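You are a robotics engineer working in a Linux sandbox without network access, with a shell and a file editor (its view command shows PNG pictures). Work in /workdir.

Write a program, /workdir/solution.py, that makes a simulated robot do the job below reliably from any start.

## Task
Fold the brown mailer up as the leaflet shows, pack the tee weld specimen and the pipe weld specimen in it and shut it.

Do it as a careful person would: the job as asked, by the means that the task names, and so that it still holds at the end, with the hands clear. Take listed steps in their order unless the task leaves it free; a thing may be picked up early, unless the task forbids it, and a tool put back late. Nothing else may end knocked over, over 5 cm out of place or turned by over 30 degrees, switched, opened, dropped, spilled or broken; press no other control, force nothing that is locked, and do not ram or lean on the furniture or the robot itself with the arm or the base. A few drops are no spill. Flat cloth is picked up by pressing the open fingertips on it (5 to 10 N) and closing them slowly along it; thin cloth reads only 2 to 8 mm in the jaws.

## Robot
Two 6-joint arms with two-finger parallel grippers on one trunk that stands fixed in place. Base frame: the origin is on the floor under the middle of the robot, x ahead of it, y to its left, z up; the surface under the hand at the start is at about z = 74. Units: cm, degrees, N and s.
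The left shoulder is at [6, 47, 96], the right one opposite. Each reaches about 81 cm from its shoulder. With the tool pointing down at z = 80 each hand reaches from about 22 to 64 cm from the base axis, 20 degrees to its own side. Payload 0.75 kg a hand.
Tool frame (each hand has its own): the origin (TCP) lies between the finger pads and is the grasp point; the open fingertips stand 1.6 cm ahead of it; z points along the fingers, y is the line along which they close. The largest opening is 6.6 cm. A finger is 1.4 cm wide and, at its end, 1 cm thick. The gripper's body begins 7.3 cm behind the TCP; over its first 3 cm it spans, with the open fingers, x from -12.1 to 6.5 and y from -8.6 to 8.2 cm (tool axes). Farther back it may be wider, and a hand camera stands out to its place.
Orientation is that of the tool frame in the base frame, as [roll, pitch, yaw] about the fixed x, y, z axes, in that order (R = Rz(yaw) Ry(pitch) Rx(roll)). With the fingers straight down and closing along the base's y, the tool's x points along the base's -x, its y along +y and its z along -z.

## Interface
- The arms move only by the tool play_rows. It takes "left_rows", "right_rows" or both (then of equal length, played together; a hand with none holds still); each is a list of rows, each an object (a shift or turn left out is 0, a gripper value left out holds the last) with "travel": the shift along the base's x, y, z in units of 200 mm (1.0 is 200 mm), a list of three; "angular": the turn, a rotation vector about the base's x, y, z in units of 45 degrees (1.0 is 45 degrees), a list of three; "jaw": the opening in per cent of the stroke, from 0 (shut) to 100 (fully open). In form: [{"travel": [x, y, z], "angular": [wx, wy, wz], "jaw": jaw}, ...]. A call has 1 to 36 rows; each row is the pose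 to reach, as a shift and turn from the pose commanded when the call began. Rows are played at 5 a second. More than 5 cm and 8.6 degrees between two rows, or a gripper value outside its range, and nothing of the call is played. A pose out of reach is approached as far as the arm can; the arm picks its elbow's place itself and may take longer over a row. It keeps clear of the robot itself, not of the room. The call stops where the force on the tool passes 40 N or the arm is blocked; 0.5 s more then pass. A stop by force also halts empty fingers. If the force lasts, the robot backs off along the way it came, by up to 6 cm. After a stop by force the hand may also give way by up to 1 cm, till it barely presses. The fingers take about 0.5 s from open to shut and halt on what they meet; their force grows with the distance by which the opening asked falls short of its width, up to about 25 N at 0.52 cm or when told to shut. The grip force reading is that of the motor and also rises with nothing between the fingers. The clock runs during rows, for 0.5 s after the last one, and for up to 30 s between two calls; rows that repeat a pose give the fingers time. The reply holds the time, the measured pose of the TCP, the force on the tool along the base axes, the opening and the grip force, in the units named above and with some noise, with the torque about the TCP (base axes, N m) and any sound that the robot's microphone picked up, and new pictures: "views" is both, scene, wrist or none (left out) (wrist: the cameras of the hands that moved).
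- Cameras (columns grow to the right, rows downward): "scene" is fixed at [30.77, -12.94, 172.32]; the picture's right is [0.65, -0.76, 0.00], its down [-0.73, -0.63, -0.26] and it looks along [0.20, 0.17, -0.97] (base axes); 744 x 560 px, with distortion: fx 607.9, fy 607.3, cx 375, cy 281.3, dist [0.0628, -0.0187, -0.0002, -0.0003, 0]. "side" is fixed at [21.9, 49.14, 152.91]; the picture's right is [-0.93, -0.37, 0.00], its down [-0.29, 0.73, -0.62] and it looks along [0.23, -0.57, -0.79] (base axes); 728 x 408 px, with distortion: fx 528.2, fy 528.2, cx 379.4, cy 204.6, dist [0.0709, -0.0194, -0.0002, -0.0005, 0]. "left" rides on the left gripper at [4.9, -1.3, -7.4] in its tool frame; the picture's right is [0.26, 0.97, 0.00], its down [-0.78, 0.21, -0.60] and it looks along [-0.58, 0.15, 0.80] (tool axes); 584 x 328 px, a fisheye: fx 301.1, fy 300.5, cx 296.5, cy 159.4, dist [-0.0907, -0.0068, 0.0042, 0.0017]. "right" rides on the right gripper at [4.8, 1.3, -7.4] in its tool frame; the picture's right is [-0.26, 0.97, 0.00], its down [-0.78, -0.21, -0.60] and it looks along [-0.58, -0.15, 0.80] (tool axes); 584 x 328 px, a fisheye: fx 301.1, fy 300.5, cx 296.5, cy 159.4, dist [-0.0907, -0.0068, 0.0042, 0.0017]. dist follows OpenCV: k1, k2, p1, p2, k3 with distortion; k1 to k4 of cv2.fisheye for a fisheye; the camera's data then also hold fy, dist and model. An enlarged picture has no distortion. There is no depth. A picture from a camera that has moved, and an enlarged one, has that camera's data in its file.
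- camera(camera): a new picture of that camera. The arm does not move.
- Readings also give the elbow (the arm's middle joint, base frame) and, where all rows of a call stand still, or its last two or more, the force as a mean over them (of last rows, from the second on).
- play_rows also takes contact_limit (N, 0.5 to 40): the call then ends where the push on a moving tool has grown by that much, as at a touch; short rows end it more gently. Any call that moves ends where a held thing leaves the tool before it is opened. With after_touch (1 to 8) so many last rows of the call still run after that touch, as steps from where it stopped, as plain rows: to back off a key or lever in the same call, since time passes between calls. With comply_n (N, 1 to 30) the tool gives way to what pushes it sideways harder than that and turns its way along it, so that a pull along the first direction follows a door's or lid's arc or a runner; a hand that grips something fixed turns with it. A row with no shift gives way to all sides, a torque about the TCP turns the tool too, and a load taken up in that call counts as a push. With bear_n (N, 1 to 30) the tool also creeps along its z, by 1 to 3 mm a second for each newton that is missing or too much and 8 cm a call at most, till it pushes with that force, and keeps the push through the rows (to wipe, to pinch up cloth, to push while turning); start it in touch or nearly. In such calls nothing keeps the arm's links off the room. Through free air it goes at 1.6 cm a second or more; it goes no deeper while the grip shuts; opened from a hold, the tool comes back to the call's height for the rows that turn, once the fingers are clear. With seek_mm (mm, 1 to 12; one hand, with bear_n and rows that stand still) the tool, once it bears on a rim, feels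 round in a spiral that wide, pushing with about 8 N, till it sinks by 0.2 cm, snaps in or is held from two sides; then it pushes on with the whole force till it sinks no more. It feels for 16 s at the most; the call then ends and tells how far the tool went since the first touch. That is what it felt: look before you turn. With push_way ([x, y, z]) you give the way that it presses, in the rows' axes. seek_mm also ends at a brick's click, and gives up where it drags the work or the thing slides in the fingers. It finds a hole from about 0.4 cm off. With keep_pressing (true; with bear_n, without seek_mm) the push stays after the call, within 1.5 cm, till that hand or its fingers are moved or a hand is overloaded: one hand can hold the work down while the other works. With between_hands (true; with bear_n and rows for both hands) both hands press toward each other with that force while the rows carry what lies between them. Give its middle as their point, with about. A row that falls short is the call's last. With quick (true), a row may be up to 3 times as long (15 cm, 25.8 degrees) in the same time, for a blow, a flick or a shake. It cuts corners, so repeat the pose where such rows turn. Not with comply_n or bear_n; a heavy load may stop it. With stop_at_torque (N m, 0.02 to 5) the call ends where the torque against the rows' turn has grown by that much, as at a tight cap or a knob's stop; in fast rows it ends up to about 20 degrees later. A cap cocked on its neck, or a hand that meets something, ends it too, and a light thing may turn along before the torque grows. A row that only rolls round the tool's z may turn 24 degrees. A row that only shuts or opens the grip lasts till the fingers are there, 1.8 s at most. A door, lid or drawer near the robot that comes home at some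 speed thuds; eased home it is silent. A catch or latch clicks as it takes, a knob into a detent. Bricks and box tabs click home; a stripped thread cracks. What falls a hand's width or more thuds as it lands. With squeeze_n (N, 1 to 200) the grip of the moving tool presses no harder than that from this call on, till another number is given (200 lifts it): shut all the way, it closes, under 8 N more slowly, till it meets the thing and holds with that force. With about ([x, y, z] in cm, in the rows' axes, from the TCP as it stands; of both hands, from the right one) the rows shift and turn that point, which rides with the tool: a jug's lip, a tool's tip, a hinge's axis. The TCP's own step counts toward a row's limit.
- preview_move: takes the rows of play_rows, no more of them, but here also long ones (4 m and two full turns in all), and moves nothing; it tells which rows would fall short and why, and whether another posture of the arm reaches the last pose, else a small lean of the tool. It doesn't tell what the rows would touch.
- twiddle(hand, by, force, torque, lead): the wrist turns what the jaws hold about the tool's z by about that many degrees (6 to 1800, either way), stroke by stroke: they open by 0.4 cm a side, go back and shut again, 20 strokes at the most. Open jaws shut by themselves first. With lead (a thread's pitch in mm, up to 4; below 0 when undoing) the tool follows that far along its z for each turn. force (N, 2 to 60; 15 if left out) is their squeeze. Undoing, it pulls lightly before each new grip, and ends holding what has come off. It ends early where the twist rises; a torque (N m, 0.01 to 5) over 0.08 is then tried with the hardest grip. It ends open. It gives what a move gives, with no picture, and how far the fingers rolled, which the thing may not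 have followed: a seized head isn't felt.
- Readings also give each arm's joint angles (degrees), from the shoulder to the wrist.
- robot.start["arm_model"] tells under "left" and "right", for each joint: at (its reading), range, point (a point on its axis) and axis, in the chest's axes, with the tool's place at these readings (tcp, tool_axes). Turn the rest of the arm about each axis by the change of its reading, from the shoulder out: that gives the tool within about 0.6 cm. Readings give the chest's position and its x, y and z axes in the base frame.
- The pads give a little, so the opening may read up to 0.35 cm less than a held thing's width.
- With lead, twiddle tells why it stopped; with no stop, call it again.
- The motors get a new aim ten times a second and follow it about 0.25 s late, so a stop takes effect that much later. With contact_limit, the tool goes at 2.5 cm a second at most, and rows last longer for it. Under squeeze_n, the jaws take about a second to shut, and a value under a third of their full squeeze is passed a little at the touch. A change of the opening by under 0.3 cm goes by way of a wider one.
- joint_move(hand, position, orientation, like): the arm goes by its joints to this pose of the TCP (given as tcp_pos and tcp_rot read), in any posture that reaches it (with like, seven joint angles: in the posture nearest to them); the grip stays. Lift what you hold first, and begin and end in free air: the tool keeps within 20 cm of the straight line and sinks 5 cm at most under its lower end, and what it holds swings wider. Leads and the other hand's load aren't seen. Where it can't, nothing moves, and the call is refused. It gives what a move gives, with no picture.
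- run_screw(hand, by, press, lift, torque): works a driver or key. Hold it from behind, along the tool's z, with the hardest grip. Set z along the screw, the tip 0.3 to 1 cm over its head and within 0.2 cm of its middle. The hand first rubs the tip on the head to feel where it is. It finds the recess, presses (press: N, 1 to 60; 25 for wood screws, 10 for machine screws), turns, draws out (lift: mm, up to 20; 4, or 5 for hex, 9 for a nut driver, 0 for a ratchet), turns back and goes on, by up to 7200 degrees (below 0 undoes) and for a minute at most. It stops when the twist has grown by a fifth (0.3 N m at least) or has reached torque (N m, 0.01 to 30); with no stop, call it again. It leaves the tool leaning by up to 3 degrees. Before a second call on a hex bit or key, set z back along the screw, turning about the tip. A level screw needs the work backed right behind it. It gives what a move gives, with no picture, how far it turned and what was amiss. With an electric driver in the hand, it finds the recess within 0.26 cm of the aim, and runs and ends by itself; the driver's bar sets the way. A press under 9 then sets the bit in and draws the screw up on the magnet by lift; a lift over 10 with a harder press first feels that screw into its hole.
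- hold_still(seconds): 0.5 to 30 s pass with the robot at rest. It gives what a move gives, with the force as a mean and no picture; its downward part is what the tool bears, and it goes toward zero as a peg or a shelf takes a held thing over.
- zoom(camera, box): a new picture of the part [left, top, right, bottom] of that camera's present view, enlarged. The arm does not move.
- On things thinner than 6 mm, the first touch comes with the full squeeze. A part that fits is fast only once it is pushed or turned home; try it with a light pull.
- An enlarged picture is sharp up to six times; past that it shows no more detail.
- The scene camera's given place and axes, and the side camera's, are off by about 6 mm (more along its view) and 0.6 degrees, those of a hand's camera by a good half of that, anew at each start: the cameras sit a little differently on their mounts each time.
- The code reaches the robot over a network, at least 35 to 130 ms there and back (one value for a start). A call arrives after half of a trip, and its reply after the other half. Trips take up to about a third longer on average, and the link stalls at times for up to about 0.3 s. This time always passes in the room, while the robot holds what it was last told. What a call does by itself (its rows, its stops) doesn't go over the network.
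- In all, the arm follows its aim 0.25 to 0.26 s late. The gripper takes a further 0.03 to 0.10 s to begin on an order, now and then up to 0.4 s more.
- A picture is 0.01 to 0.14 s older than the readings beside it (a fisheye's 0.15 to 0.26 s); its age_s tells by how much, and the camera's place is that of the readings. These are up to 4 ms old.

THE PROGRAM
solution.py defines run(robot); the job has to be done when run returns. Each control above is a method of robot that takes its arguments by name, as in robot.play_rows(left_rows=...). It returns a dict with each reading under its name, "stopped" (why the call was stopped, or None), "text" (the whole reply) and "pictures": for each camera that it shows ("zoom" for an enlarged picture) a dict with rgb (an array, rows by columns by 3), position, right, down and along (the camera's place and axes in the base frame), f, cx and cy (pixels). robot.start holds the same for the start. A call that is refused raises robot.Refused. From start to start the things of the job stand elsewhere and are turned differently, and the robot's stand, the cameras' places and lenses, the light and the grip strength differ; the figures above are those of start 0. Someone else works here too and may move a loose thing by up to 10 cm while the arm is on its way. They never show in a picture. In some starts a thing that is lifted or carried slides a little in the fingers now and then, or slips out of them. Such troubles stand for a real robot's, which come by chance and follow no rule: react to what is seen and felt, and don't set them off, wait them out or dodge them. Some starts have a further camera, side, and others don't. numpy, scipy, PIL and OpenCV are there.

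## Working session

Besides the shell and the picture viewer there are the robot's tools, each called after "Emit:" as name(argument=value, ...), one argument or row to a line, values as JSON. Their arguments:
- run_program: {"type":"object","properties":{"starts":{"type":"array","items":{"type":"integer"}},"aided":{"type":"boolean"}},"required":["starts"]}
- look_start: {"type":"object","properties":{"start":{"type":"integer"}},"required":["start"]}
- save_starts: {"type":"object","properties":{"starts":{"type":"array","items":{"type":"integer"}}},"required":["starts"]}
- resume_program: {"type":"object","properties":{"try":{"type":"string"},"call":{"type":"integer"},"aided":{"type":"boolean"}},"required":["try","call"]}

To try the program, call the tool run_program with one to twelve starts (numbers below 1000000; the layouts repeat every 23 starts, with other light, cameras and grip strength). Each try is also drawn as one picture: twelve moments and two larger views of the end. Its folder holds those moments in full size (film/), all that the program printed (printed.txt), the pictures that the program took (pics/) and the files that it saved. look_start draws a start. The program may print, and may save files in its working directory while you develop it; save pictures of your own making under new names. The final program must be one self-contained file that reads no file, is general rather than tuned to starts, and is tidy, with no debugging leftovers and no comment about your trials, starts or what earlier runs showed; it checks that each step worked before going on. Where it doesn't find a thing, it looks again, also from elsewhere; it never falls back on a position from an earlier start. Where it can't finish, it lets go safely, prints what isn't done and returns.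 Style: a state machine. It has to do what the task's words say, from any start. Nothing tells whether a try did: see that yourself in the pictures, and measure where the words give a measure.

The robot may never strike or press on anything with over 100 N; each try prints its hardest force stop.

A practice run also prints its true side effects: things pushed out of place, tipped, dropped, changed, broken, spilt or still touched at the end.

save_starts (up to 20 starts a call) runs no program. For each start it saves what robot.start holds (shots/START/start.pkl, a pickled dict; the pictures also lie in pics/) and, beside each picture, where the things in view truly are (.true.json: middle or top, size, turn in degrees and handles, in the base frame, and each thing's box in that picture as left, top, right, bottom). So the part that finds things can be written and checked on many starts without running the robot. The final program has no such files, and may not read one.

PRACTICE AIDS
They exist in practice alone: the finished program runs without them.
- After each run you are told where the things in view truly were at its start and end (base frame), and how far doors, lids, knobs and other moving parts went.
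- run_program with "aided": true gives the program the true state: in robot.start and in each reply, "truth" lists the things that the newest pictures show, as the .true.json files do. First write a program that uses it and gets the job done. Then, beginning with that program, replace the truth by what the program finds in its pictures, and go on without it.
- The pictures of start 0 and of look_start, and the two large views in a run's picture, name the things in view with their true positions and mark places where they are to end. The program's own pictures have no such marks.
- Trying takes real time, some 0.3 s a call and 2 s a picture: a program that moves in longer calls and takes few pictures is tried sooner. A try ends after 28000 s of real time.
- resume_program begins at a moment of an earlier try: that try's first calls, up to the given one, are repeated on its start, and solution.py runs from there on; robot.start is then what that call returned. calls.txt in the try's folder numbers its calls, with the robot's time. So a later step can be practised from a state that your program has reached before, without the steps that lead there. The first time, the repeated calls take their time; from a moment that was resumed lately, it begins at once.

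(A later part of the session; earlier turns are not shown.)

```bash
cd /workdir && cat src/folds.py
```

```text
# ---------------------------------------------------------------- folding

class Folds(Hands):
    """Card springs back to a little over half of its fold, so each crease is bent well past its final angle."""

    def sweep(self, arm, name, pose, to, speed=8):
        """Leads a hand along pose(angle) while a crease goes to an angle."""
        self.go(arm, *[pose(a) for a in span(self.box.angles[name], to)], speed=speed)
        self.box.angles[name] = to

    def check_grip(self, arm, what):
        if not 0.1 < arm.gap < 0.8:
            raise Trouble('the %s is not in the fingers' % what)

    # ------------------------------------------------------------ from flat to the first grip

    def drag_path(self, arm, stages, spots):
        """The stops of a hand that presses on the first of the spots which it can follow all the way."""
        s = -arm.side if abs(wrap(self.box.yaw - SQUARE)) < 90 else arm.side
        for x, y in spots:
            points = [stage.world(s * x, y, 0) for stage in stages]
            for R in [tool(0, tilt, -55 * arm.side) for tilt in (0, 12, 24, 36, 45)]:
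                stops = [(p, R, 0.0, arm.solve(p, R, HOME, 8)) for p in points]
                if all(q is not None and room_around(p, R, 0, np.empty((0, 3))) > 0.3 for p, _, _, q in stops):
                    if gaps(points, self.table.bare).max() < 1:
                        return stops
        raise Trouble('the %s hand cannot follow the mailer' % arm.name)

    def drag(self, goal, tried=0, give=0.7):
        """Slides the flat blank to a place with both hands pressing on it."""
        turn = np.clip(wrap(goal.yaw - self.box.yaw), -80, 80)
        goal = Box(goal.x, goal.y, self.box.yaw + turn, self.box.angles)
        stages = [self.box.toward(goal, f) for f in np.linspace(0, 1, 4 + int(abs(turn) / 8))]
        spots = np.roll([(14, 0), (11.3, 8), (10.5, 16.5), (11.3, -8)], -(tried // 4), 0)
        paths = {arm: self.drag_path(arm, stages, spots) for arm in self.arms.values()}
        self.move({arm: [(path[0][0] + 10 * Z, *path[0][1:3])] for arm, path in paths.items()})
        self.press({arm: path[0][:3] for arm, path in paths.items()}, give=give)
        levels = {arm: arm.aim[0][2] + give * arm.softness(arm.aim_q) for arm in paths}
        self.move({arm: [(vec(*p[:2], levels[arm] - give * arm.softness(q)),) for p, _, _, q in path[1:]]
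                   for arm, path in paths.items()}, speed=5, hold=3)
        self.box = goal
        self.rise(*paths, by=10)

    def peel_wing(self):
        """Raises the right wing: a finger presses on its edge and takes it along by friction."""
        arm, holder, now = self.right, self.left, max(self.box.angles['wingR'], 0)
        hold, R = self.facing(1, 135, 25, 45), self.facing(1, 90, 21, 72)
        hinge, out = self.at(1, WING_X, 16.7, 0), self.way(1, 0, 0)
        self.move({holder: [(self.at(1, -6, 16.7, 6), hold, 0)], arm: [(self.at(1, 15, 16.7, 6), R, 0)]})
        self.press({holder: (self.at(1, -6, 16.7, 0), hold, 0)})
        felt = self.press({arm: (hinge + (WING + 1.45) * out, R, 0.0)}, level=0, give=0.15)[arm]
        ground = np.clip(felt, -0.4, 0.3) + clearance(R, 0) - WING * sind(now)
        edge = hinge + (WING * cosd(now) - 0.5) * out
        self.move({arm: [(vec(*edge[:2], arm.aim[0][2]),)], holder: [(holder.aim[0] + 0.5 * out,)]}, speed=5)
        self.creep(arm, 0.5 * Z, 6)
        self.creep(arm, 0.5 * Z, 6)
        for a in span(now + 8, 88, 15):
            reach = WING * cosd(a) + 1.0 - np.interp(a, (30, 75), (1.5, 0.2))
            self.go(arm, (hinge + reach * out + (WING * sind(min(a, 58 + now)) + ground) * Z,), speed=5)
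        self.wait(4)
        self.go(arm, (self.at(1, 14, 16.7, 5),), (self.at(1, 14, 16.7, 9),), speed=8)
        self.rise(holder)
        self.box.angles['wingR'] = 46

    def wing_grip(self, back, wing, lead=0.0, play=0.0, out=0.0):
        """Fingers astride the right wing's edge; they are steeper than the wing by lead."""
        edge = self.on('wingR', 1, 13.15, 17.0, back=back, lid=0, wingR=wing)[0]
        R = self.box.R @ placements({'back': back, 'wingR': wing + lead})['wingR'][0]
        across = 2.1 * sind(lead) / cosd(lead)
        return edge + R @ vec(out - 2.1, 0, across / 2), R @ np.array([-Y, Z, -X]).T, across + 2 * play

    def lift_lid(self, most=88):
        """Lifts the lid by its wing, which starts the back wall's crease."""
        arm, holder = self.right, self.left
        hold, spot = self.facing(-1, 70, 35, 100), self.at(-1, 3, 1, 0)
        back, wing = max(self.box.angles['back'], 0), self.box.angles['wingR']
        lead = max(54 - wing, 0)
        start = self.wing_grip(back, wing, lead, 1.2, 4.5)
        self.move({holder: [(spot + 8 * Z, hold, 0)], arm: [(start[0] + 5 * Z, *start[1:]), start]})
        self.press({holder: (spot, hold, 0)})
        self.settle(arm)
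        self.go(arm, self.wing_grip(back, wing, lead, 1.2), self.wing_grip(back, wing, lead, 0.3), speed=5)
        self.go(arm, *[self.wing_grip(back, wing + a, lead - a, 0.3) for a in span(0, lead)],
                self.wing_grip(back, wing + lead), speed=2, hold=2, squeeze_n=12)
        self.sweep(arm, 'back', lambda a: self.wing_grip(a, np.interp(a, (back + 8, 70), (wing + lead, -16))), most, 10)
        self.wait(8)
        self.sweep(arm, 'back', lambda a: self.wing_grip(a, -3), 54, 12)
        self.box.angles.update(back=46, wingR=3)
        self.go(arm, self.wing_grip(53, -3, 0, 1.3), self.wing_grip(53, -3, 0, 1.3, 6), speed=12, squeeze_n=200)
        self.rise(holder, by=8)

    def front_grip(self, wall, floor=0.0, lead=0.0, play=0.0, out=0.0):
        """Fingers astride the front wall's edge. Wall and floor are slopes; the fingers are steeper by lead."""
        hinge = vec(4.6, HALF_Y - 2 * HALF_Y * cosd(floor), 2 * HALF_Y * sind(floor) + 0.4)
        edge = hinge + WALL * vec(0, -cosd(wall), sind(wall))
        up, normal = vec(0, -cosd(wall + lead), sind(wall + lead)), vec(0, sind(wall + lead), cosd(wall + lead))
        along = -up * cosd(8) - X * sind(8)
        across = 3.3 * sind(lead) / cosd(lead)
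        return (self.box.world(edge + (out - 3.3) * up + across / 2 * normal),
                self.box.R @ np.array([np.cross(along, normal), -normal, along]).T, min(across + 2 * play, OPEN))

    def raise_front(self, place, most=110):
        """Presses the raised lid down, which tips the front wall into the air, and bends that wall in the other hand."""
        arm, holder, back = self.right, self.left, self.box.angles['back']
        R = self.facing(-1, 0, 22, 135)

        def on_lid(angle, off=0.0):
            point, normal = self.on('lid', -1, 4.0, HALF_Y + 10.0, back=angle, lid=0)
            return against(point - off * normal, -normal, R)

        self.go(holder, (on_lid(back)[0] + 5 * Z, R, 0), on_lid(back, 1.5))
        self.go(holder, *[on_lid(a) for a in span(back, 2)], speed=6)
        floor = back - 4
        wall = floor + max(self.box.angles['front'], 0)
        lead = max(np.interp(self.box.x, (29.5, 31.5), (84, 72)) - wall, 0)        # steeper near the trunk
        self.go(arm, self.front_grip(wall, floor, lead, 3, 12), self.front_grip(wall, floor, lead, 3, 5))
        self.settle(arm)
        self.go(arm, self.front_grip(wall, floor, lead, 3), self.front_grip(wall, floor, lead, 0.2), speed=6)
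        self.go(arm, *[self.front_grip(wall + a, floor, lead - a) for a in span(0, lead, 5)], speed=4, hold=2)
        self.go(holder, (holder.aim[0] + 14 * Z,), self.look_pose(-1))
        start, path = self.box.bent({'front': 85}), []
        for f in span(floor, 0, 5):
            self.box = start.toward(place, 1 - f / floor)
            path.append(self.front_grip(np.interp(f, (0, floor), (85, wall + lead)), f))
        self.go(arm, *path, speed=8)
        self.sweep(arm, 'front', self.front_grip, most, 10)
        self.wait(5)
        self.go(arm, *[self.front_grip(a) for a in span(most, 80)], self.front_grip(60, 0, 20, 3), speed=10, hold=2)
        self.box.angles['front'] = 60
        self.rise(arm, by=8)

    # ------------------------------------------------------------ front and back walls

    def nearer(self):
        """The side whose hand is nearer to the mailer."""
        return 1 if self.box.y < 2.5 else -1

    def hold_flap(self, s, y=0.0, jaw=OPEN, give=1.1):
        """Presses a side flap onto the table."""
        spot, R = self.at(s, 17.8, y, 0), self.facing(s, 0, 18, 180)
        self.go(self.hand(s), (spot + 12 * Z, R, jaw))
        self.press({self.hand(s): (spot, R, jaw)}, give=give)

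    def level_floor(self):
        """Sets down a mailer that rests tipped toward its lid."""
        s = self.nearer()
        self.hold_flap(s, -1.0, 0.0, 0.3)
        self.box.angles['floor'] = 0.0
        self.rise(self.hand(s), by=12)

    def set_front(self, most=158):
        s = self.nearer()
        arm, holder, R = self.hand(s), self.hand(-s), self.facing(s, 105, 20, 195)

        def pose(front, off=0.0):
            point, normal = self.on('front', s, -3.0, -HALF_Y - np.interp(front, (90, 125), (4.9, 4.4)), front=front)
            if front < 90:
                point, normal = point - self.way(0, cosd(front), 0), self.way(0, -1, 0)
            return against(point + off * normal, normal, R)

        self.hold_flap(-s)
        start = pose(self.box.angles['front'], 1.3)
        self.go(arm, (start[0] + self.way(3 * s, 0, 9), R, 0), start)
        self.sweep(arm, 'front', pose, 132)
        self.sweep(arm, 'front', pose, most, 1.5)
        self.go(arm, (arm.aim[0] + self.way(0, 0.3, -1.2),), speed=1)
        self.wait(16)
        self.sweep(arm, 'front', pose, 70, 12)
        self.box.angles.update(front=87, fearR=-8, fearL=-8)
        self.move({arm: [(arm.aim[0] + self.way(3 * s, 0, 9),)], holder: [(holder.aim[0] + 10 * Z,)]}, speed=8)

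    def set_back(self, most=158):
        s = self.nearer()
        arm = self.hand(s)

        def pose(back, r=16.8, off=0.0):
            R = self.facing(s, 190, 58, np.interp(r, (12, 16.8), (216, np.interp(back, (45, 100), (178, 195)))))
            point, normal = self.on('back', s, 6.2, HALF_Y + r, back=back)
            return against(point + off * normal, normal, R)

        self.hold_flap(-s)
        start = pose(self.box.angles['back'], off=2.5)
        self.go(arm, (self.at(s, 20, -4, 16), start[1], 0), (start[0] + self.way(8 * s, 0, 0),), start)
        self.sweep(arm, 'back', pose, 128)
        self.go(arm, *[pose(128, r) for r in span(16.8, 4.9, 1)], speed=8)
        self.sweep(arm, 'back', partial(pose, r=4.9), most, 2)
        for _ in range(2):
            self.go(arm, (arm.aim[0] - self.way(0, 0.25, 0.7),), speed=2)
        self.wait(16)
        self.sweep(arm, 'back', partial(pose, r=4.5), 89, 10)
        self.box.angles.update(back=86, bearR=-8, bearL=-8)
        self.go(arm, (arm.aim[0] + self.way(11 * s, 2, 2),), (self.at(s, 21, 0, 10),))
        self.rise(self.hand(-s), by=12)

    def wall_grip(self, s, x, lean, jaw=0.0, height=3.0, roll=0.0):
        """Fingers astride the front wall; roll tips the mailer about the floor's edge on this hand's side."""
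        point = self.on('front', s, x, -HALF_Y - 2.2, front=90 - (min(lean, 5) if jaw else lean))[0] + (height - 2.2) * Z
        edge, turn = self.at(s, HALF_X, 0, 0), rot(self.way(0, 1, 0), s * roll)
        R = self.leaning(lean, self.facing(s, 1.6 * max(lean - 4, 0), 15, 180))
        return edge + turn @ (point - edge), turn @ R, jaw

    def hold_wall(self, s, x):
        """Grips the front wall from above, at x toward the hand's own side."""
        arm, grip = self.hand(s), partial(self.wall_grip, s, x)
        self.go(arm, grip(25, 4, 14), grip(17, 4, 7.5))
        self.settle(arm)
        self.go(arm, grip(9, 4, 4.5), grip(4, 2), grip(4, 0.6), speed=6)
        self.go(arm, grip(4), speed=2, hold=3)
        self.check_grip(arm, 'front wall')
        self.box.angles['front'] = 86

    def leave_wall(self, s, x):
        grip = partial(self.wall_grip, s, x)
        self.go(self.hand(s), grip(4, 2.5), grip(10, 4, 4.5), grip(17, 4, 7.5), grip(25, 4, 14), speed=10)

    def slide(self, goal):
        """Takes the mailer by its front wall and slides it to a place."""
        s, start, path = 1 if self.box.y < goal.y else -1, self.box, []
        self.hold_wall(s, 2.0)
        for share in span(0, 1, 0.25):
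            self.box = start.toward(goal, share)
            path.append(self.wall_grip(s, 2.0, 4))
        self.go(self.hand(s), *path, speed=5, hold=2)
        self.leave_wall(s, 2.0)

    # ------------------------------------------------------------ ears and sides

    def fold_ear(self, s, name, most=156):
        arm, wall, way = (self.hand(s), 'front', -1) if name[0] == 'f' else (self.hand(s), 'back', 1)
        first, last = (vec(162, 56, 197), vec(168, 60, 180)) if way < 0 else (vec(150, 56, 188), vec(159, 60, 165))

        def pose(ear, off=0.0, sunk=None):
            """The finger sinks toward the end; this keeps the ear from bending its wall outward."""
            R = self.facing(s, *first + (last - first) * np.clip(ear / 90, 0, 1))
            radius, height = np.interp(ear, (0, 90, 120), (4.1, 3.1, 2.8)), np.interp(sunk or ear, (0, 105, 156), (2.2, 2.5, 2.0))
            point, normal = self.on(name, s, EAR_X + radius, way * (HALF_Y + height), **{name: ear, wall: 86})
            return against(vec(*point[:2], TABLE + height) + off * normal, normal, R)

        start = pose(self.box.angles[name], 1.4)
        self.go(arm, (start[0] + self.way(8 * s, 0, 5), start[1], 0), (start[0] + self.way(5 * s, 0, 1),), start)
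        self.sweep(arm, name, pose, most)
        self.wait(7)
        self.sweep(arm, name, partial(pose, sunk=most), 75, 10)
        self.box.angles[name] = 86
        self.go(arm, (self.at(s, 20, 0, 8),))

    def back_stop(self, s, off=0.0):
        """Fingers behind the back wall."""
        point, normal = self.on('back', s, 7.3, HALF_Y + 4.1)
        return against(point + off * normal, normal, self.facing(s, 188, 65, 207))

    def straighten_back(self, s):
        """Pushes the back wall upright from behind."""
        arm, start = self.hand(s), self.back_stop(s, 1.0)
        self.travel({arm: (start[0] + self.way(7 * s, 0, 1), start[1], 0)})
        self.go(arm, start)
        self.box.angles['back'] = 95
        self.go(arm, self.back_stop(s), speed=4, hold=8)
        self.box.angles['back'] = 87
        self.go(arm, self.back_stop(s, 0.8), (start[0] + self.way(8 * s, 0, 1),), speed=12)

    def under_side(self, s, angle):
        """Fingers under the side flap, which stands at an angle."""
        outer, top, inner = sided(s, 'outer', 'top', 'inner')
        tilt = np.interp(angle, (20, 90), (55, 24))
        R = self.facing(s, np.interp(tilt, (24, 35, 45, 55), (265, 220, 175, 160)), tilt, 180)
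        point, normal = self.on(inner, s, np.interp(angle, (35, 90), (20.1, 19.1)), -2, **{outer: angle, top: 0, inner: 0})
        return against(point + 1.5 * sind(max(35 - angle, 0)) * normal, normal, R)

    def over_side(self, s, angle, wall=90.0):
        """One finger on the inner wall, which has been rolled over by an angle, and the other outside the outer wall."""
        outer, top, inner = sided(s, 'outer', 'top', 'inner')
        tilt = np.interp(angle, (0, 90, 165), (24, 14, 0))
        R = self.leaning(np.interp(angle, (0, 60), (0, 8)), self.facing(s, np.interp(angle, (0, 30), (265, 270)), tilt, 180))
        along = np.interp(angle, (0, 60, 135, 148, 160, 180), (19.1, 19.0, 20.5, 20.8, 21.3, 20.5))
        point, normal = self.on(inner, s, along, -2, **{outer: wall, top: angle / 2, inner: angle / 2})
        n = np.abs(normal @ R)
        finger = point + normal * (0.7 * n[0] + 0.5 * n[1] + CARD / 2)
        out = R[:, 1] * np.sign(R[:, 1] @ self.way(s, 0, 0))
        room = HALF_X + WALL * cosd(wall) + np.interp(angle, (75, 120, 160, 180), (1.6, 0.5, 0.4, 0.1)) - s * self.box.local(finger)[0]
        jaw = np.clip(room / cosd(tilt) - 0.5, 0, OPEN * min(angle / 50, 1))
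        return finger + out * (0.5 + jaw / 2), R, jaw

    def raise_side(self, s):
        """Stands a side flap up. If it lies on the table, the hand on the front wall tips the mailer to let a finger under."""
        arm, holder, outer = self.hand(s), self.hand(-s), sided(s, 'outer')[0]
        flat = self.box.angles[outer] < 22
        now = 14 if flat else self.box.angles[outer] - 8
        start = self.under_side(s, now)
        self.travel({arm: (start[0] + self.way(4 * s, 0, 0.3), start[1], 0)})
        if flat:
            self.go(holder, *[self.wall_grip(-s, 5.5, 4, roll=a) for a in (5, 10)], speed=8)
        self.go(arm, start, speed=8)
        if flat:
            self.go(holder, *[self.wall_grip(-s, 5.5, 4, roll=a) for a in (5, 0)], speed=6)
        self.box.angles[outer] = now
        self.sweep(arm, outer, partial(self.under_side, s), 90)

    def lower_side(self, s):
        arm, outer = self.hand(s), sided(s, 'outer')[0]
        self.sweep(arm, outer, partial(self.under_side, s), 36, 14)
        self.box.angles[outer] = 43
        self.go(arm, (arm.aim[0] + self.way(4 * s, 0, 0),))

    def catch_side(self, s):
        """Stands up a side that has been rolled over before and has sprung back; returns how far it is rolled."""
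        arm, (outer, top, inner) = self.hand(s), sided(s, 'outer', 'top', 'inner')

        def pose(angle):
            R = self.facing(s, np.interp(angle, (55, 90), (236, 262)), np.interp(angle, (55, 90), (28, 22)), 180)
            out = R[:, 1] * np.sign(R[:, 1] @ self.way(s, 0, 0))
            point, normal = self.on(outer, s, HALF_X + 5.1, -2, **{outer: angle})
            return point + 0.7 * normal - out * (OPEN / 2 + 0.5), R, OPEN

        start = pose(self.box.angles[outer])
        self.travel({arm: (start[0] + self.way(6 * s, 0, 0.5), *start[1:])})
        self.go(arm, start, speed=8)
        self.sweep(arm, outer, pose, 91, 6)
        return self.box.angles[top] + self.box.angles[inner] + 10

    def roll_side(self, s, now=0.0):
        """Rolls the inner wall over the ears."""
        self.go(self.hand(-s), self.wall_grip(-s, 5.5, 1), speed=6)
        for a, b in ((now, max(now, 148)), (max(now, 148), 160), (160, 168), (168, 180)):
            self.go(self.hand(s), *[self.over_side(s, c) for c in span(a, b, 4)], speed=6)
        self.box.angles.update(zip(sided(s, 'top', 'inner', 'fear', 'bear'), (95, 85, 90, 90)))

    def straddle_side(self, s):
        """Sets the fingers astride a side that stays rolled by itself."""
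        arm, (tip, R, jaw) = self.hand(s), self.over_side(s, 180)
        self.go(self.hand(-s), self.wall_grip(-s, 5.5, 1), speed=6)
        self.travel({arm: (tip - 8 * R[:, 2], R, 3.0)})
        self.settle(arm)
        self.go(arm, (tip,), (tip, R, jaw), speed=6)

    def press_side(self, s, clicks):
        """Pinches the rolled side and presses it down until its tab clicks into the floor's slot."""
        arm = self.hand(s)
        low = arm.aim[0]
        for up, squeeze in ((0, 8), (1.0, 10), (1.5, 13)):
            self.go(arm, (low + up * Z, None, 0), speed=4, hold=2, squeeze_n=6)
            self.go(arm, (None, None, 0), hold=4, squeeze_n=200)
            self.go(arm, (low + (up / 2 - 1.2) * Z,), speed=2, hold=2, squeeze_n=squeeze)
            if self.clicks > clicks:
                break
        self.go(arm, (None, None, 2.5), (arm.aim[0] - 8 * arm.aim[1][:, 2],), speed=8, squeeze_n=200)
        self.travel({arm: self.look_pose(s)})

    # ------------------------------------------------------------ wings, tuck flap and lid

    def lid_grip(self, s, jaw=0.0, up=0.0, x=3.0):
        """Fingers astride the upright lid, from above."""
        return self.on('lid', s, x, 18.6 + up)[0], self.leaning(3 + up, self.facing(s, 0, 8 + 2 * up, 180)), jaw

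    def fold_wing(self, s, most=176):
        arm, holder, name, grip = self.hand(s), self.hand(-s), sided(s, 'wing')[0], partial(self.lid_grip, -s)

        def pose(wing, off=0.0):
            R = self.facing(s, 150, 62, np.interp(wing, (0, 90), (188, 162)))
            point, normal = self.on(name, s, WING_X + np.interp(wing, (0, 90, 120), (4.3, 3.4, 3.1)), 17.0, **{name: wing})
            return against(point + off * normal, normal, R)

        self.travel({holder: grip(OPEN, 3.5, 19)})
        self.go(holder, grip(OPEN, 3.5), speed=12)
        self.settle(holder)
        self.go(holder, grip(OPEN, 0.5), speed=8)
        self.box.angles['lid'] = 93 - self.box.angles['back']
        self.go(holder, grip(0.8), speed=6)
        self.go(holder, grip(), speed=2, hold=3)
        self.check_grip(holder, 'lid')
        start = pose(self.box.angles[name], 1.4)
        self.travel({arm: (start[0] + self.way(5 * s, 0, 0), start[1], 0)})
        self.go(arm, start)
        self.sweep(arm, name, pose, most)
        self.wait(7)
        self.sweep(arm, name, pose, 80, 10)
        self.box.angles[name] = 92
        self.go(arm, (self.at(s, 20, 0, 14),))
        self.go(holder, grip(5), grip(5, 3.5), grip(5, 3.5, 19), speed=12)
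        self.box.angles['lid'] = 3

    def tuck_grip(self, lid, tuck, jaw=0.0, up=0.0):
        """Fingers astride the tuck flap, from its free end."""
        point = self.on('tuck', 1, 0.0, 22.7, lid=lid, tuck=tuck)[0]
        R = self.leaning(self.box.angles['back'] - 90 + lid + tuck, self.facing(1, 180, 23, 180))
        return point - up * R[:, 2], R, jaw

    def fold_tuck(self, most=88):
        arm, grip, lid, now = self.right, self.tuck_grip, self.box.angles['lid'], self.box.angles['tuck']
        self.travel({self.left: self.park_pose(self.left), arm: grip(lid, now, 5, 6)})
        self.settle(arm)
        self.go(arm, grip(lid, now, 5), grip(lid, now, 0.8), speed=8)
        self.go(arm, grip(lid, now), speed=2, hold=3)
        self.check_grip(arm, 'tuck flap')
        self.box.angles['back'] += 2
        self.sweep(arm, 'tuck', lambda a: grip(lid + np.interp(a - now, (0, 10, 60), (0, 5, 3)), a), most, 7)
        self.wait(7)
        rest = 0.58 * most
        self.sweep(arm, 'tuck', partial(grip, lid), rest, 10)
        self.go(arm, grip(lid, rest, 3), grip(lid, rest, 3, 6), speed=10)
        self.box.angles['back'] -= 2

    def on_tuck(self, lid, tuck, off=0.0, spare=OPEN):
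        """One finger on the tuck flap; the other is clear of the lid by spare."""
        R = self.leaning(max(lid + tuck / 2 - 90, 20), self.facing(1, 180, np.interp(lid, (0, 30), (22, 10)), 180))
        across = R[:, 1] * np.sign(R[:, 1] @ self.way(0, 1, 0))
        point, normal = self.on('tuck', 1, -4.0, 21.0 + np.interp(lid + tuck, (50, 100, 125), (4.3, 4.0, 3.5)), lid=lid, tuck=tuck)
        n = np.abs(normal @ R)
        inner = point + normal * (0.7 * n[0] + 0.5 * n[1] + off) + 0.5 * across
        point, normal = self.on('lid', 1, -4.0, 18.0, lid=lid)
        jaw = ((point - inner) @ normal + 0.7 * abs(normal @ R[:, 0])) / (across @ normal) + spare
        jaw = min(jaw, np.interp(lid, (6, 22), (0, OPEN)))
        return inner + across * jaw / 2, R, jaw

    def on_lid(self, lid, lean, jaw):
        """The rear finger on the lid."""
        R = self.leaning(lean, self.facing(1, 180, np.interp(lean, (0, 30), (16, 10)), 180))
        across = R[:, 1] * np.sign(R[:, 1] @ self.way(0, 1, 0))
        point, normal = self.on('lid', 1, -4.0, 17.8, lid=lid)
        return point + normal * 0.7 * abs(normal @ R[:, 0]) - across * jaw / 2, R, jaw

    def shut_lid(self):
        """Pinches the tuck flap in behind the front wall and presses the lid home, the other hand backing the mailer."""
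        arm, holder, on_tuck, on_lid = self.right, self.left, self.on_tuck, self.on_lid
        lid, tuck = self.box.angles['lid'], self.box.angles['tuck']
        start, stop = on_tuck(lid, tuck, 2.0), self.back_stop(-1, 1.0)
        self.travel({holder: (stop[0] + self.way(-7, 0, 1), stop[1], 0), arm: (start[0] + 2.5 * Z, *start[1:])})
        self.move({holder: [stop], arm: [start]}, speed=8)
        self.settle(holder, arm)
        self.box.angles['back'] = 90
        self.move({holder: [self.back_stop(-1, -0.2)], arm: [on_tuck(lid, tuck)]}, speed=4)
        stages = [(lid, tuck, OPEN, 0)] + [stage for stage in TUCKING if stage[1] > tuck + 5 and (stage[0] > lid - 8 or stage[1] > 100)]
        bending, pinching = [], []
        for a, b in zip(stages, stages[1:]):
            for lid, tuck, spare, push in np.linspace(a, b, 3)[[1, 2, 2, 2]]:
                tip, R, jaw = on_tuck(lid, tuck, 0, spare)
                (bending if b[2] > 2 else pinching).append((tip + push * self.way(0.5, 1, -0.4), R, jaw))
        for path in filter(None, (bending, pinching)):
            self.go(arm, *path, speed=6)
        for stage in PRESSING:
            self.go(arm, on_lid(*stage), speed=6)
        self.box.angles.update(lid=90, tuck=90)
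        self.wait(15)
        self.go(arm, on_lid(94, 16, OPEN), on_lid(94, 16, 3.0), speed=4, hold=4)
        self.go(arm, on_lid(94, 16, 4.5), speed=4)
        self.go(arm, (arm.aim[0] + 1.5 * Z,), speed=2)
        self.move({arm: [(arm.aim[0] + 2 * Z,), (arm.aim[0] + 8 * Z,)],
                   holder: [self.back_stop(-1, 1.0), (self.at(-1, 18, 8, 8),)]}, speed=8)


# lid, tuck flap, the rear finger's room over the lid, and how far the hand leads against the card's spring
TUCKING = ((8, 55, OPEN, 0), (15, 70, OPEN, 0), (24, 85, OPEN, 0.2), (35, 98, 3, 0.6), (43, 108, 1.0, 1.0),
           (47, 114, -0.25, 0.8), (51, 119, -0.3, 0.4), (60, 119, -0.3, 0.3), (68, 117, -0.3, 0.3))
# lid, the fingers' lean and their opening
PRESSING = ((72, 22, 4.0), (77, 3, 4.2), (82, 3, OPEN), (92, 6, OPEN), (101, 8, OPEN))
```

```bash
cd /workdir && cat src/states.py src/hands.py
```

```text
# ---------------------------------------------------------------- the state machine

State = namedtuple('State', 'name reached act loose back tries place')
SIDE = {1: 'right', -1: 'left'}


class Job(Packing):

    def __init__(self, robot):
        super().__init__(robot)
        self.tries, self.to_do, self.clicked = Counter(), [], set()
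        self.troubled = False                       # whether the last attempt was cut short

    def angle(self, name):
        return self.box.angles[name]

    def upright(self, wall):
        """A wall that leans out lifts its ears against the rolled sides, so it gets a second fold first."""
        least = (86.5, 86.5, 84, 75) if wall == 'back' else (84.5, 84.5, 75, 75)
        return self.angle(wall) > least[min(self.tries['folding the %s wall' % wall], 3)] and not self.angle('floor')

    def rolled(self, s):
        outer, top, inner = (self.angle(name) for name in sided(s, 'outer', 'top', 'inner'))
        return outer > 80 and top + inner > 160

    def locked(self, s):
        return self.rolled(s) and (s in self.clicked or self.tries['locking the %s side' % SIDE[s]] > 3)

    def in_the_way(self):
        """The specimens that lie where the work is done, or almost out of reach."""
        used = self.table.in_use(self.box)
        return [name for name, item in self.items.items() if gaps([item.place], used)[0] < 5
                or gaps([item.place], [arm.points[1] for arm in self.arms.values()])[0] > 55]

    def survey(self):
        for arm in self.arms.values():
            self.go(arm, self.park_pose(arm))
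        view = colours(View(self.picture('scene')))
        view.position, view.axes = self.scene.position, self.scene.axes
        self.find_items(SPECIMENS)
        self.table = Table(view, self.box)

    def clear(self):
        self.stow(self.in_the_way()[0])

    def fold_ears(self, s):
        self.hold_wall(-s, -2.6)
        for name in sided(s, 'fear', 'bear'):
            if self.angle(name) < 76:
                self.fold_ear(s, name)
        self.leave_wall(-s, -2.6)

    def start_side(self, s):
        self.hold_wall(-s, 5.5)
        self.raise_side(s)
        self.lower_side(s)
        self.leave_wall(-s, 5.5)

    def lock_side(self, s):
        self.hold_wall(-s, 5.5)
        if not self.rolled(-s) or self.rolled(s) or self.angle('back') < 85:
            self.straighten_back(s)
        clicks = self.clicks
        if self.rolled(s):
            self.straddle_side(s)
        elif sum(self.angle(name) for name in sided(s, 'top', 'inner')) > 50:
            self.roll_side(s, self.catch_side(s))
        else:
            self.raise_side(s)
            self.roll_side(s)
        self.press_side(s, clicks)
        if self.clicks > clicks:
            self.clicked.add(s)
        self.leave_wall(-s, 5.5)

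    def states(self):
        """Each state: its goal, what is done to reach it, the creases that this moves, and the state to go back to."""
        angle, done = self.angle, []

        def add(name, reached, act, loose=None, back=None, tries=3, place=None):
            done.append(State(name, reached, act, loose, back or name, tries, place))

        add('calibrating', lambda: self.scene is not None, self.calibrate)
        add('finding the specimens', lambda: self.table is not None, self.survey)
        add('making room', lambda: not self.in_the_way(), self.clear, tries=6)
        add('squaring the blank', lambda: angle('back') > 15 or self.box.near(self.table.flat, 1.5, 2.5, 5),
            lambda: self.drag(self.table.flat, self.tries['squaring the blank']), [], tries=10)
        add('raising a wing', lambda: angle('wingR') > 35 or angle('back') > 33, self.peel_wing, ['wingR'],
            'making room', 6)
        add('lifting the lid', lambda: angle('back') > 33, self.lift_lid, ['back', 'wingR'], 'making room', 4)
        add('setting the floor down', lambda: not angle('floor'), self.level_floor, ['floor'], tries=5)
        add('raising the front wall', lambda: angle('front') > 45 and not angle('floor'),
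            lambda: self.raise_front(self.table.work), ['floor', 'front', 'back'], 'lifting the lid', 4)
        for wall, act in (('front', self.set_front), ('back', self.set_back)):
            add('folding the %s wall' % wall, partial(self.upright, wall), act, ['floor', wall], 'setting the floor down', 4, 'work')
        for s, side in SIDE.items():
            ears = sided(s, 'fear', 'bear')
            add('folding the %s ears' % side, lambda ears=ears: min(map(angle, ears)) >= 76, partial(self.fold_ears, s),
                ears, tries=4, place='work')
        add('raising the left side', lambda: angle('outerL') > 28, partial(self.start_side, -1), ['outerL'], place='work')
        for s, side in SIDE.items():
            add('locking the %s side' % side, partial(self.locked, s), partial(self.lock_side, s),
                sided(s, 'outer', 'inner'), tries=5, place='work')
        for name in SPECIMENS:
            add('packing the %s specimen' % name, partial(self.in_box, name), partial(self.pack, name), [], tries=6,
                place='middle')
        for s, side in SIDE.items():
            wing = sided(s, 'wing')
            add('folding the %s wing' % side, lambda wing=wing: angle(wing[0]) > 80, partial(self.fold_wing, s), wing,
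                place='middle')
        add('folding the tuck flap', lambda: angle('tuck') > 33, self.fold_tuck, ['tuck'], place='middle')
        add('shutting the lid', lambda: angle('lid') + angle('back') > 170, self.shut_lid, ['lid', 'tuck'], tries=5,
            place='middle')
        return done

    def attempt(self, state):
        """Acts once and then looks at what has come of it."""
        before, self.troubled = copy.deepcopy(self.box), False
        try:
            state.act()
        except (Trouble, self.robot.Refused):
            self.troubled = True
            self.withdraw()
        if state.loose is not None or (self.troubled and self.box):
            self.look(state.loose or [], self.alternatives(before))
        for s in (1, -1):
            if self.box and self.rolled(s):
                self.firm.update(sided(s, 'outer', 'fear', 'bear'))
        if state.name.startswith('packing') and not state.reached():
            name = state.name.split()[2]
            if name not in self.look_inside(self.right):
                self.find_items([name])
        elif self.troubled and self.table and self.angle('back') < 33:
            self.find_items(SPECIMENS)

    def alternatives(self, before):
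        """What the mailer may be like if the last step has not gone as expected."""
        halfway = {name: (self.angle(name) + before.angles[name]) / 2 for name in CREASES}
        return [before.toward(self.box, f).bent(angles) for f in (0, 0.25, 0.5, 0.75, 1)
                for angles in (before.angles, halfway, self.box.angles)]

    def work(self):
        """Runs the states in turn."""
        states = self.states()
        names, tries, i = [state.name for state in states], self.tries, 0
        while i < len(states):
            state = states[i]
            self.to_do = names[i:]
            if state.reached():
                i += 1
                continue
            place = state.place and getattr(self.table, state.place)
            play = (1.5, 2, 3) if self.troubled else (2.8, 3, 6.5)
            if place and self.angle('lid') < 15 and not self.box.near(place, *play) and tries['sliding'] < 10:
                state = State('sliding', None, partial(self.slide, place), [], state.name, 10, None)
            tries[state.name] += 1
            if tries[state.name] > state.tries:
                raise Trouble('it did not work in %d tries' % state.tries)
            self.attempt(state)
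            if not (state.reached and state.reached()):
                i = names.index(state.back)


def run(robot):
    job = Job(robot)
    try:
        job.work()
    except (Trouble, robot.Refused) as trouble:
        job.withdraw()
        print('Stopped: %s. Not done: %s.' % (trouble, ', '.join(job.to_do)))


# ---------------------------------------------------------------- moving about the mailer and looking at it

CALIBRATION = ((0, 0, 0, 27), (-45, 10, -50, 24), (-80, 25, -90, 22), (-165, 15, -70, 24), (-110, 0, 0, 22),
               (70, 15, -70, 24), (0, 35, -90, 22), (0, 20, -10, 20), (20, 0, 0, 18), (-30, 40, -120, 20))
PARKING = ((30, 38, 92), (26, 16, 104), (38, 52, 102))
LOOKOUTS = (((22, -4.5, 19), (160, 25, 160)), ((20, 0, 22), (172, 25, 172)))
SQUARE = -90.0


class Hands(Body):
    """Places and azimuths are given in the box frame for the right side; s = -1 mirrors them."""

    def __init__(self, robot):
        super().__init__(robot)
        self.box = None                             # the mailer as last seen, or as expected since
        self.scene = None                           # the scene camera, once it has been set against the arms
        self.table = None
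        self.firm = {'floor', 'topR', 'innerR', 'topL', 'innerL'}

    def hand(self, s):
        return self.right if s > 0 else self.left

    def at(self, s, x, y, z):
        return self.box.world(s * x, y, z)

    def way(self, x, y, z):
        return self.box.R @ vec(x, y, z)

    def facing(self, s, spin, tilt=0.0, toward=0.0):
        return self.box.R @ (tool(spin, tilt, toward) if s > 0 else tool(180 - spin, tilt, 180 - toward))

    def leaning(self, lean, R):
        """Tool axes turned about the long creases, the fingers toward the lid's side."""
        return rot(self.way(1, 0, 0), lean) @ R

    def on(self, name, s, x, y, **angles):
        """A point of a panel, given on the flat blank, and the normal of the panel's outer face."""
        R, t = placements({**self.box.angles, **angles})[name]
        return self.box.world(R @ vec(s * x, y, 0) + t), -self.box.R @ R[:, 2]

    def park_pose(self, arm, which=0):
        return vec(*PARKING[which]) * (1, arm.side, 1), tool(0), OPEN

    def look_pose(self, s, which=0):
        (x, y, z), (spin, tilt, toward) = LOOKOUTS[which]
        frame = Box(np.clip(self.box.x, 34, 42), np.clip(self.box.y, -5, 5), SQUARE)
        R = tool(spin, tilt, toward) if s > 0 else tool(180 - spin, tilt, 180 - toward)
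        return frame.world(s * x, y, z), frame.R @ R, OPEN

    # ------------------------------------------------------------ free air

    def obstacles(self, arm):
        card, other = card_points(self.box), self.hand(arm.side)
        return np.r_[card[card[:, 2] > TABLE + 1], gripper_points(*other.aim, other.jaw)]

    def route(self, arm, goal):
        """Stops through free air to a pose: straight if there is room, else by a detour on the hand's own side."""
        s, points, (tip, R), found = -arm.side, self.obstacles(arm), arm.aim, []
        goal = tuple(old if new is None else new for new, old in zip((*goal, None, None), (tip, R, arm.jaw)))
        detours = [[]]

        def room(stop):
            """An upper arm that leans far back could meet what stands behind the robot."""
            return min(room_around(*stop[:3], points), (stop[3][1] + 22) / 3)

        for aside in (self.at(s, 24, -4, 14), self.at(s, 31, -2, 16), self.at(s, 36, 6, 18)):
            back, over = (tip - 8 * R[:, 2],), (goal[0] - 8 * goal[1][:, 2], goal[1])
            detours += [[(aside,)], [(aside, goal[1])], [(aside,), (aside, goal[1])], [back, (aside, goal[1]), over],
                        [back, (aside,), (aside, goal[1]), over]]
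        for detour in detours:
            try:
                stops = self.plan({arm: detour + [goal]})[arm]
            except Trouble:
                continue
            found.append((min(map(room, stops)), stops))
            if found[-1][0] >= min(1.8, room((tip, R, arm.jaw, arm.aim_q)), room(stops[-1])) - 0.3:
                break
        if not found:
            raise Trouble('the %s hand cannot reach %s' % (arm.name, np.round(goal[0], 1)))
        return max(found, key=lambda way: way[0])[1]

    def travel(self, goals, **options):
        """goals: arm -> pose."""
        self.follow({arm: self.route(arm, goal) for arm, goal in goals.items()}, **options)

    def rise(self, *arms, by=4.0):
        self.move({arm: [(arm.aim[0] + by * Z,)] for arm in arms}, speed=8)

    def withdraw(self):
        """Lets go of whatever the fingers hold and draws both hands back, the one that steadies the mailer last."""
        for arm in sorted(self.arms.values(), key=lambda arm: arm not in self.moved):
            tip, R = arm.aim
            jaw = min(max(arm.gap, arm.jaw) + 2.0, OPEN)
            for back in (-8 * R[:, 2] + 2 * Z, 7 * Z, -4 * R[:, 2], 3 * Z):
                try:
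                    self.go(arm, (tip + 0.5 * Z, R, jaw), (tip + back,), speed=6, squeeze_n=200)
                    break
                except (Trouble, self.robot.Refused):
                    continue

    def press(self, spots, level=CARD, give=0.6):
        """Sets hands down on the card or the table until their arms give way by so much. spots: arm -> (point, R, jaw).

        Returns how much higher than expected each hand has come to rest.
        """
        def pose(arm, height):
            point, R, jaw = spots[arm]
            return point + 1.3 * min(height, 0) * R[:, 2] * (1, 1, 0) + (level + clearance(R, jaw) + height) * Z, R, jaw

        self.move({arm: [pose(arm, 3), pose(arm, 0.8)] for arm in spots})
        self.settle(*spots)
        soft = {arm: arm.softness(arm.aim_q) for arm in spots}
        self.move({arm: [pose(arm, -soft[arm] * max(give + 0.1, 0.5))] for arm in spots}, speed=2.5, hold=1)
        felt = {arm: arm.pose()[0][2] - pose(arm, 0)[0][2] for arm in spots}
        if max(felt.values()) > 0.8:
            raise Trouble('something lies under the fingers')
        light = {arm: [pose(arm, max(felt[arm], -0.7) - soft[arm] * give - 0.05)] for arm in spots
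                 if arm.error()[2] < soft[arm] * give - 0.1}
        if light:
            self.move(light, speed=2.5, hold=1)
        return felt

    # ------------------------------------------------------------ looking

    def overhead(self, middle, radius):
        """An enlarged picture from the scene camera."""
        camera = self.scene or View(self.robot.start['pictures']['scene'])
        half = min(radius * camera.f[0] / np.linalg.norm(middle - camera.position), camera.h / 2)
        column, row = np.clip(camera.project(middle), half / 2, (camera.w - half / 2, camera.h - half / 2))
        corners = np.clip([column - half, row - half, column + half, row + half], 0, (camera.w, camera.h) * 2)
        view = colours(View(self.robot.zoom(camera='scene', box=corners.astype(int).tolist())['pictures']['zoom']))
        view.position, view.axes = camera.position, camera.axes
        return view

    def find_mailer(self):
        for which in range(len(PARKING)):
            for arm in self.arms.values():
                self.jump(arm, *self.park_pose(arm, which)[:2])
            box, share = find_blank(colours(View(self.picture('scene'))))
            if share > 0.4:
                return box
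        raise Trouble('the flat mailer was not found')

    def shoot(self, arm, box):
        """Pictures of the flat blank from one hand in many postures."""
        shots, s = [], arm.side
        for spin, tilt, toward, height in CALIBRATION:
            R = tool(spin * s, tilt, toward * s)
            sight = R @ unit((-0.58, 0.15 * s, 0.8))
            tip = box.origin + vec(3, 4 * s, 0) - sight * height / max(-sight[2], 0.6) - R @ vec(4.9, 0, -9)
            tip[0], tip[2] = np.clip(tip[0], 28, 42), max(tip[2], TABLE + 8)
            while arm.solve(tip, R, HOME, 5) is None and tip[1] * s < 40:
                tip[1] += 2 * s
            self.go(arm, (tip, R))
            self.wait(0.7)
            shots.append(Shot(arm, self.picture(arm.name)))
        self.go(arm, self.park_pose(arm))
        shots = [shot for shot in shots if shot.measure(box)]
        if len(shots) < 6:
            raise Trouble('the %s hand saw too little of the mailer' % arm.name)
        return shots

    def calibrate(self):
        """Finds the errors of both arms and of the scene camera, with the flat blank as the target."""
        box = self.find_mailer()
        for arm in self.arms.values():
            self.go(arm, self.park_pose(arm))
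        before = self.overhead(box.world(0, 6, 0), 32)
        register(before, box)
        shots = self.shoot(self.left, box) + self.shoot(self.right, box)
        view = self.overhead(box.world(0, 6, 0), 32)
        view.position, view.axes = before.position, before.axes
        if not see_box([view], [box], (), CREASES)[0].near(box, 0.4, 0.4, 1.0):
            raise Trouble('the mailer has been moved')
        box = fit_arms([self.left, self.right], box, shots)
        if register(view, box) < 0.5:
            raise Trouble('the scene camera does not show the mailer clearly')
        self.box, self.scene = box, View(self.robot.start['pictures']['scene'])
        self.scene.position, self.scene.axes = view.position, view.axes

    def look(self, loose=(), others=()):
        """Finds the mailer anew. loose: the creases that have been worked on; others: what else it may be like."""
        found = []
        for which in range(len(LOOKOUTS)):
            with suppress(Trouble):
                self.travel({self.hand(s): self.look_pose(s, which) for s in (1, -1)})
            self.wait(0.7)
            for arm in self.arms.values():
                if np.linalg.norm(arm.error()) > 0.8:
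                    self.recover(arm)
            views = [Shot(arm, self.picture(arm.name)).view for arm in self.arms.values()]
            views.append(self.overhead(self.box.world(0, 3, 4), 32))
            firm = {name for name in self.firm if name.replace('top', 'inner') not in loose}
            for doubtful in (loose, [name for name in CREASES if name not in firm and 'top' not in name]):
                found.append(see_box(views, [self.box, *others], doubtful, firm))
                box, share = max(found, key=lambda sight: sight[1])
                if share > 0.48:
                    break
            if share > 0.48:
                break
        if share < 0.35:
            raise Trouble('the mailer is not seen clearly')
        self.box = box if box.angles['floor'] > 5 else box.bent({'floor': 0.0})
```

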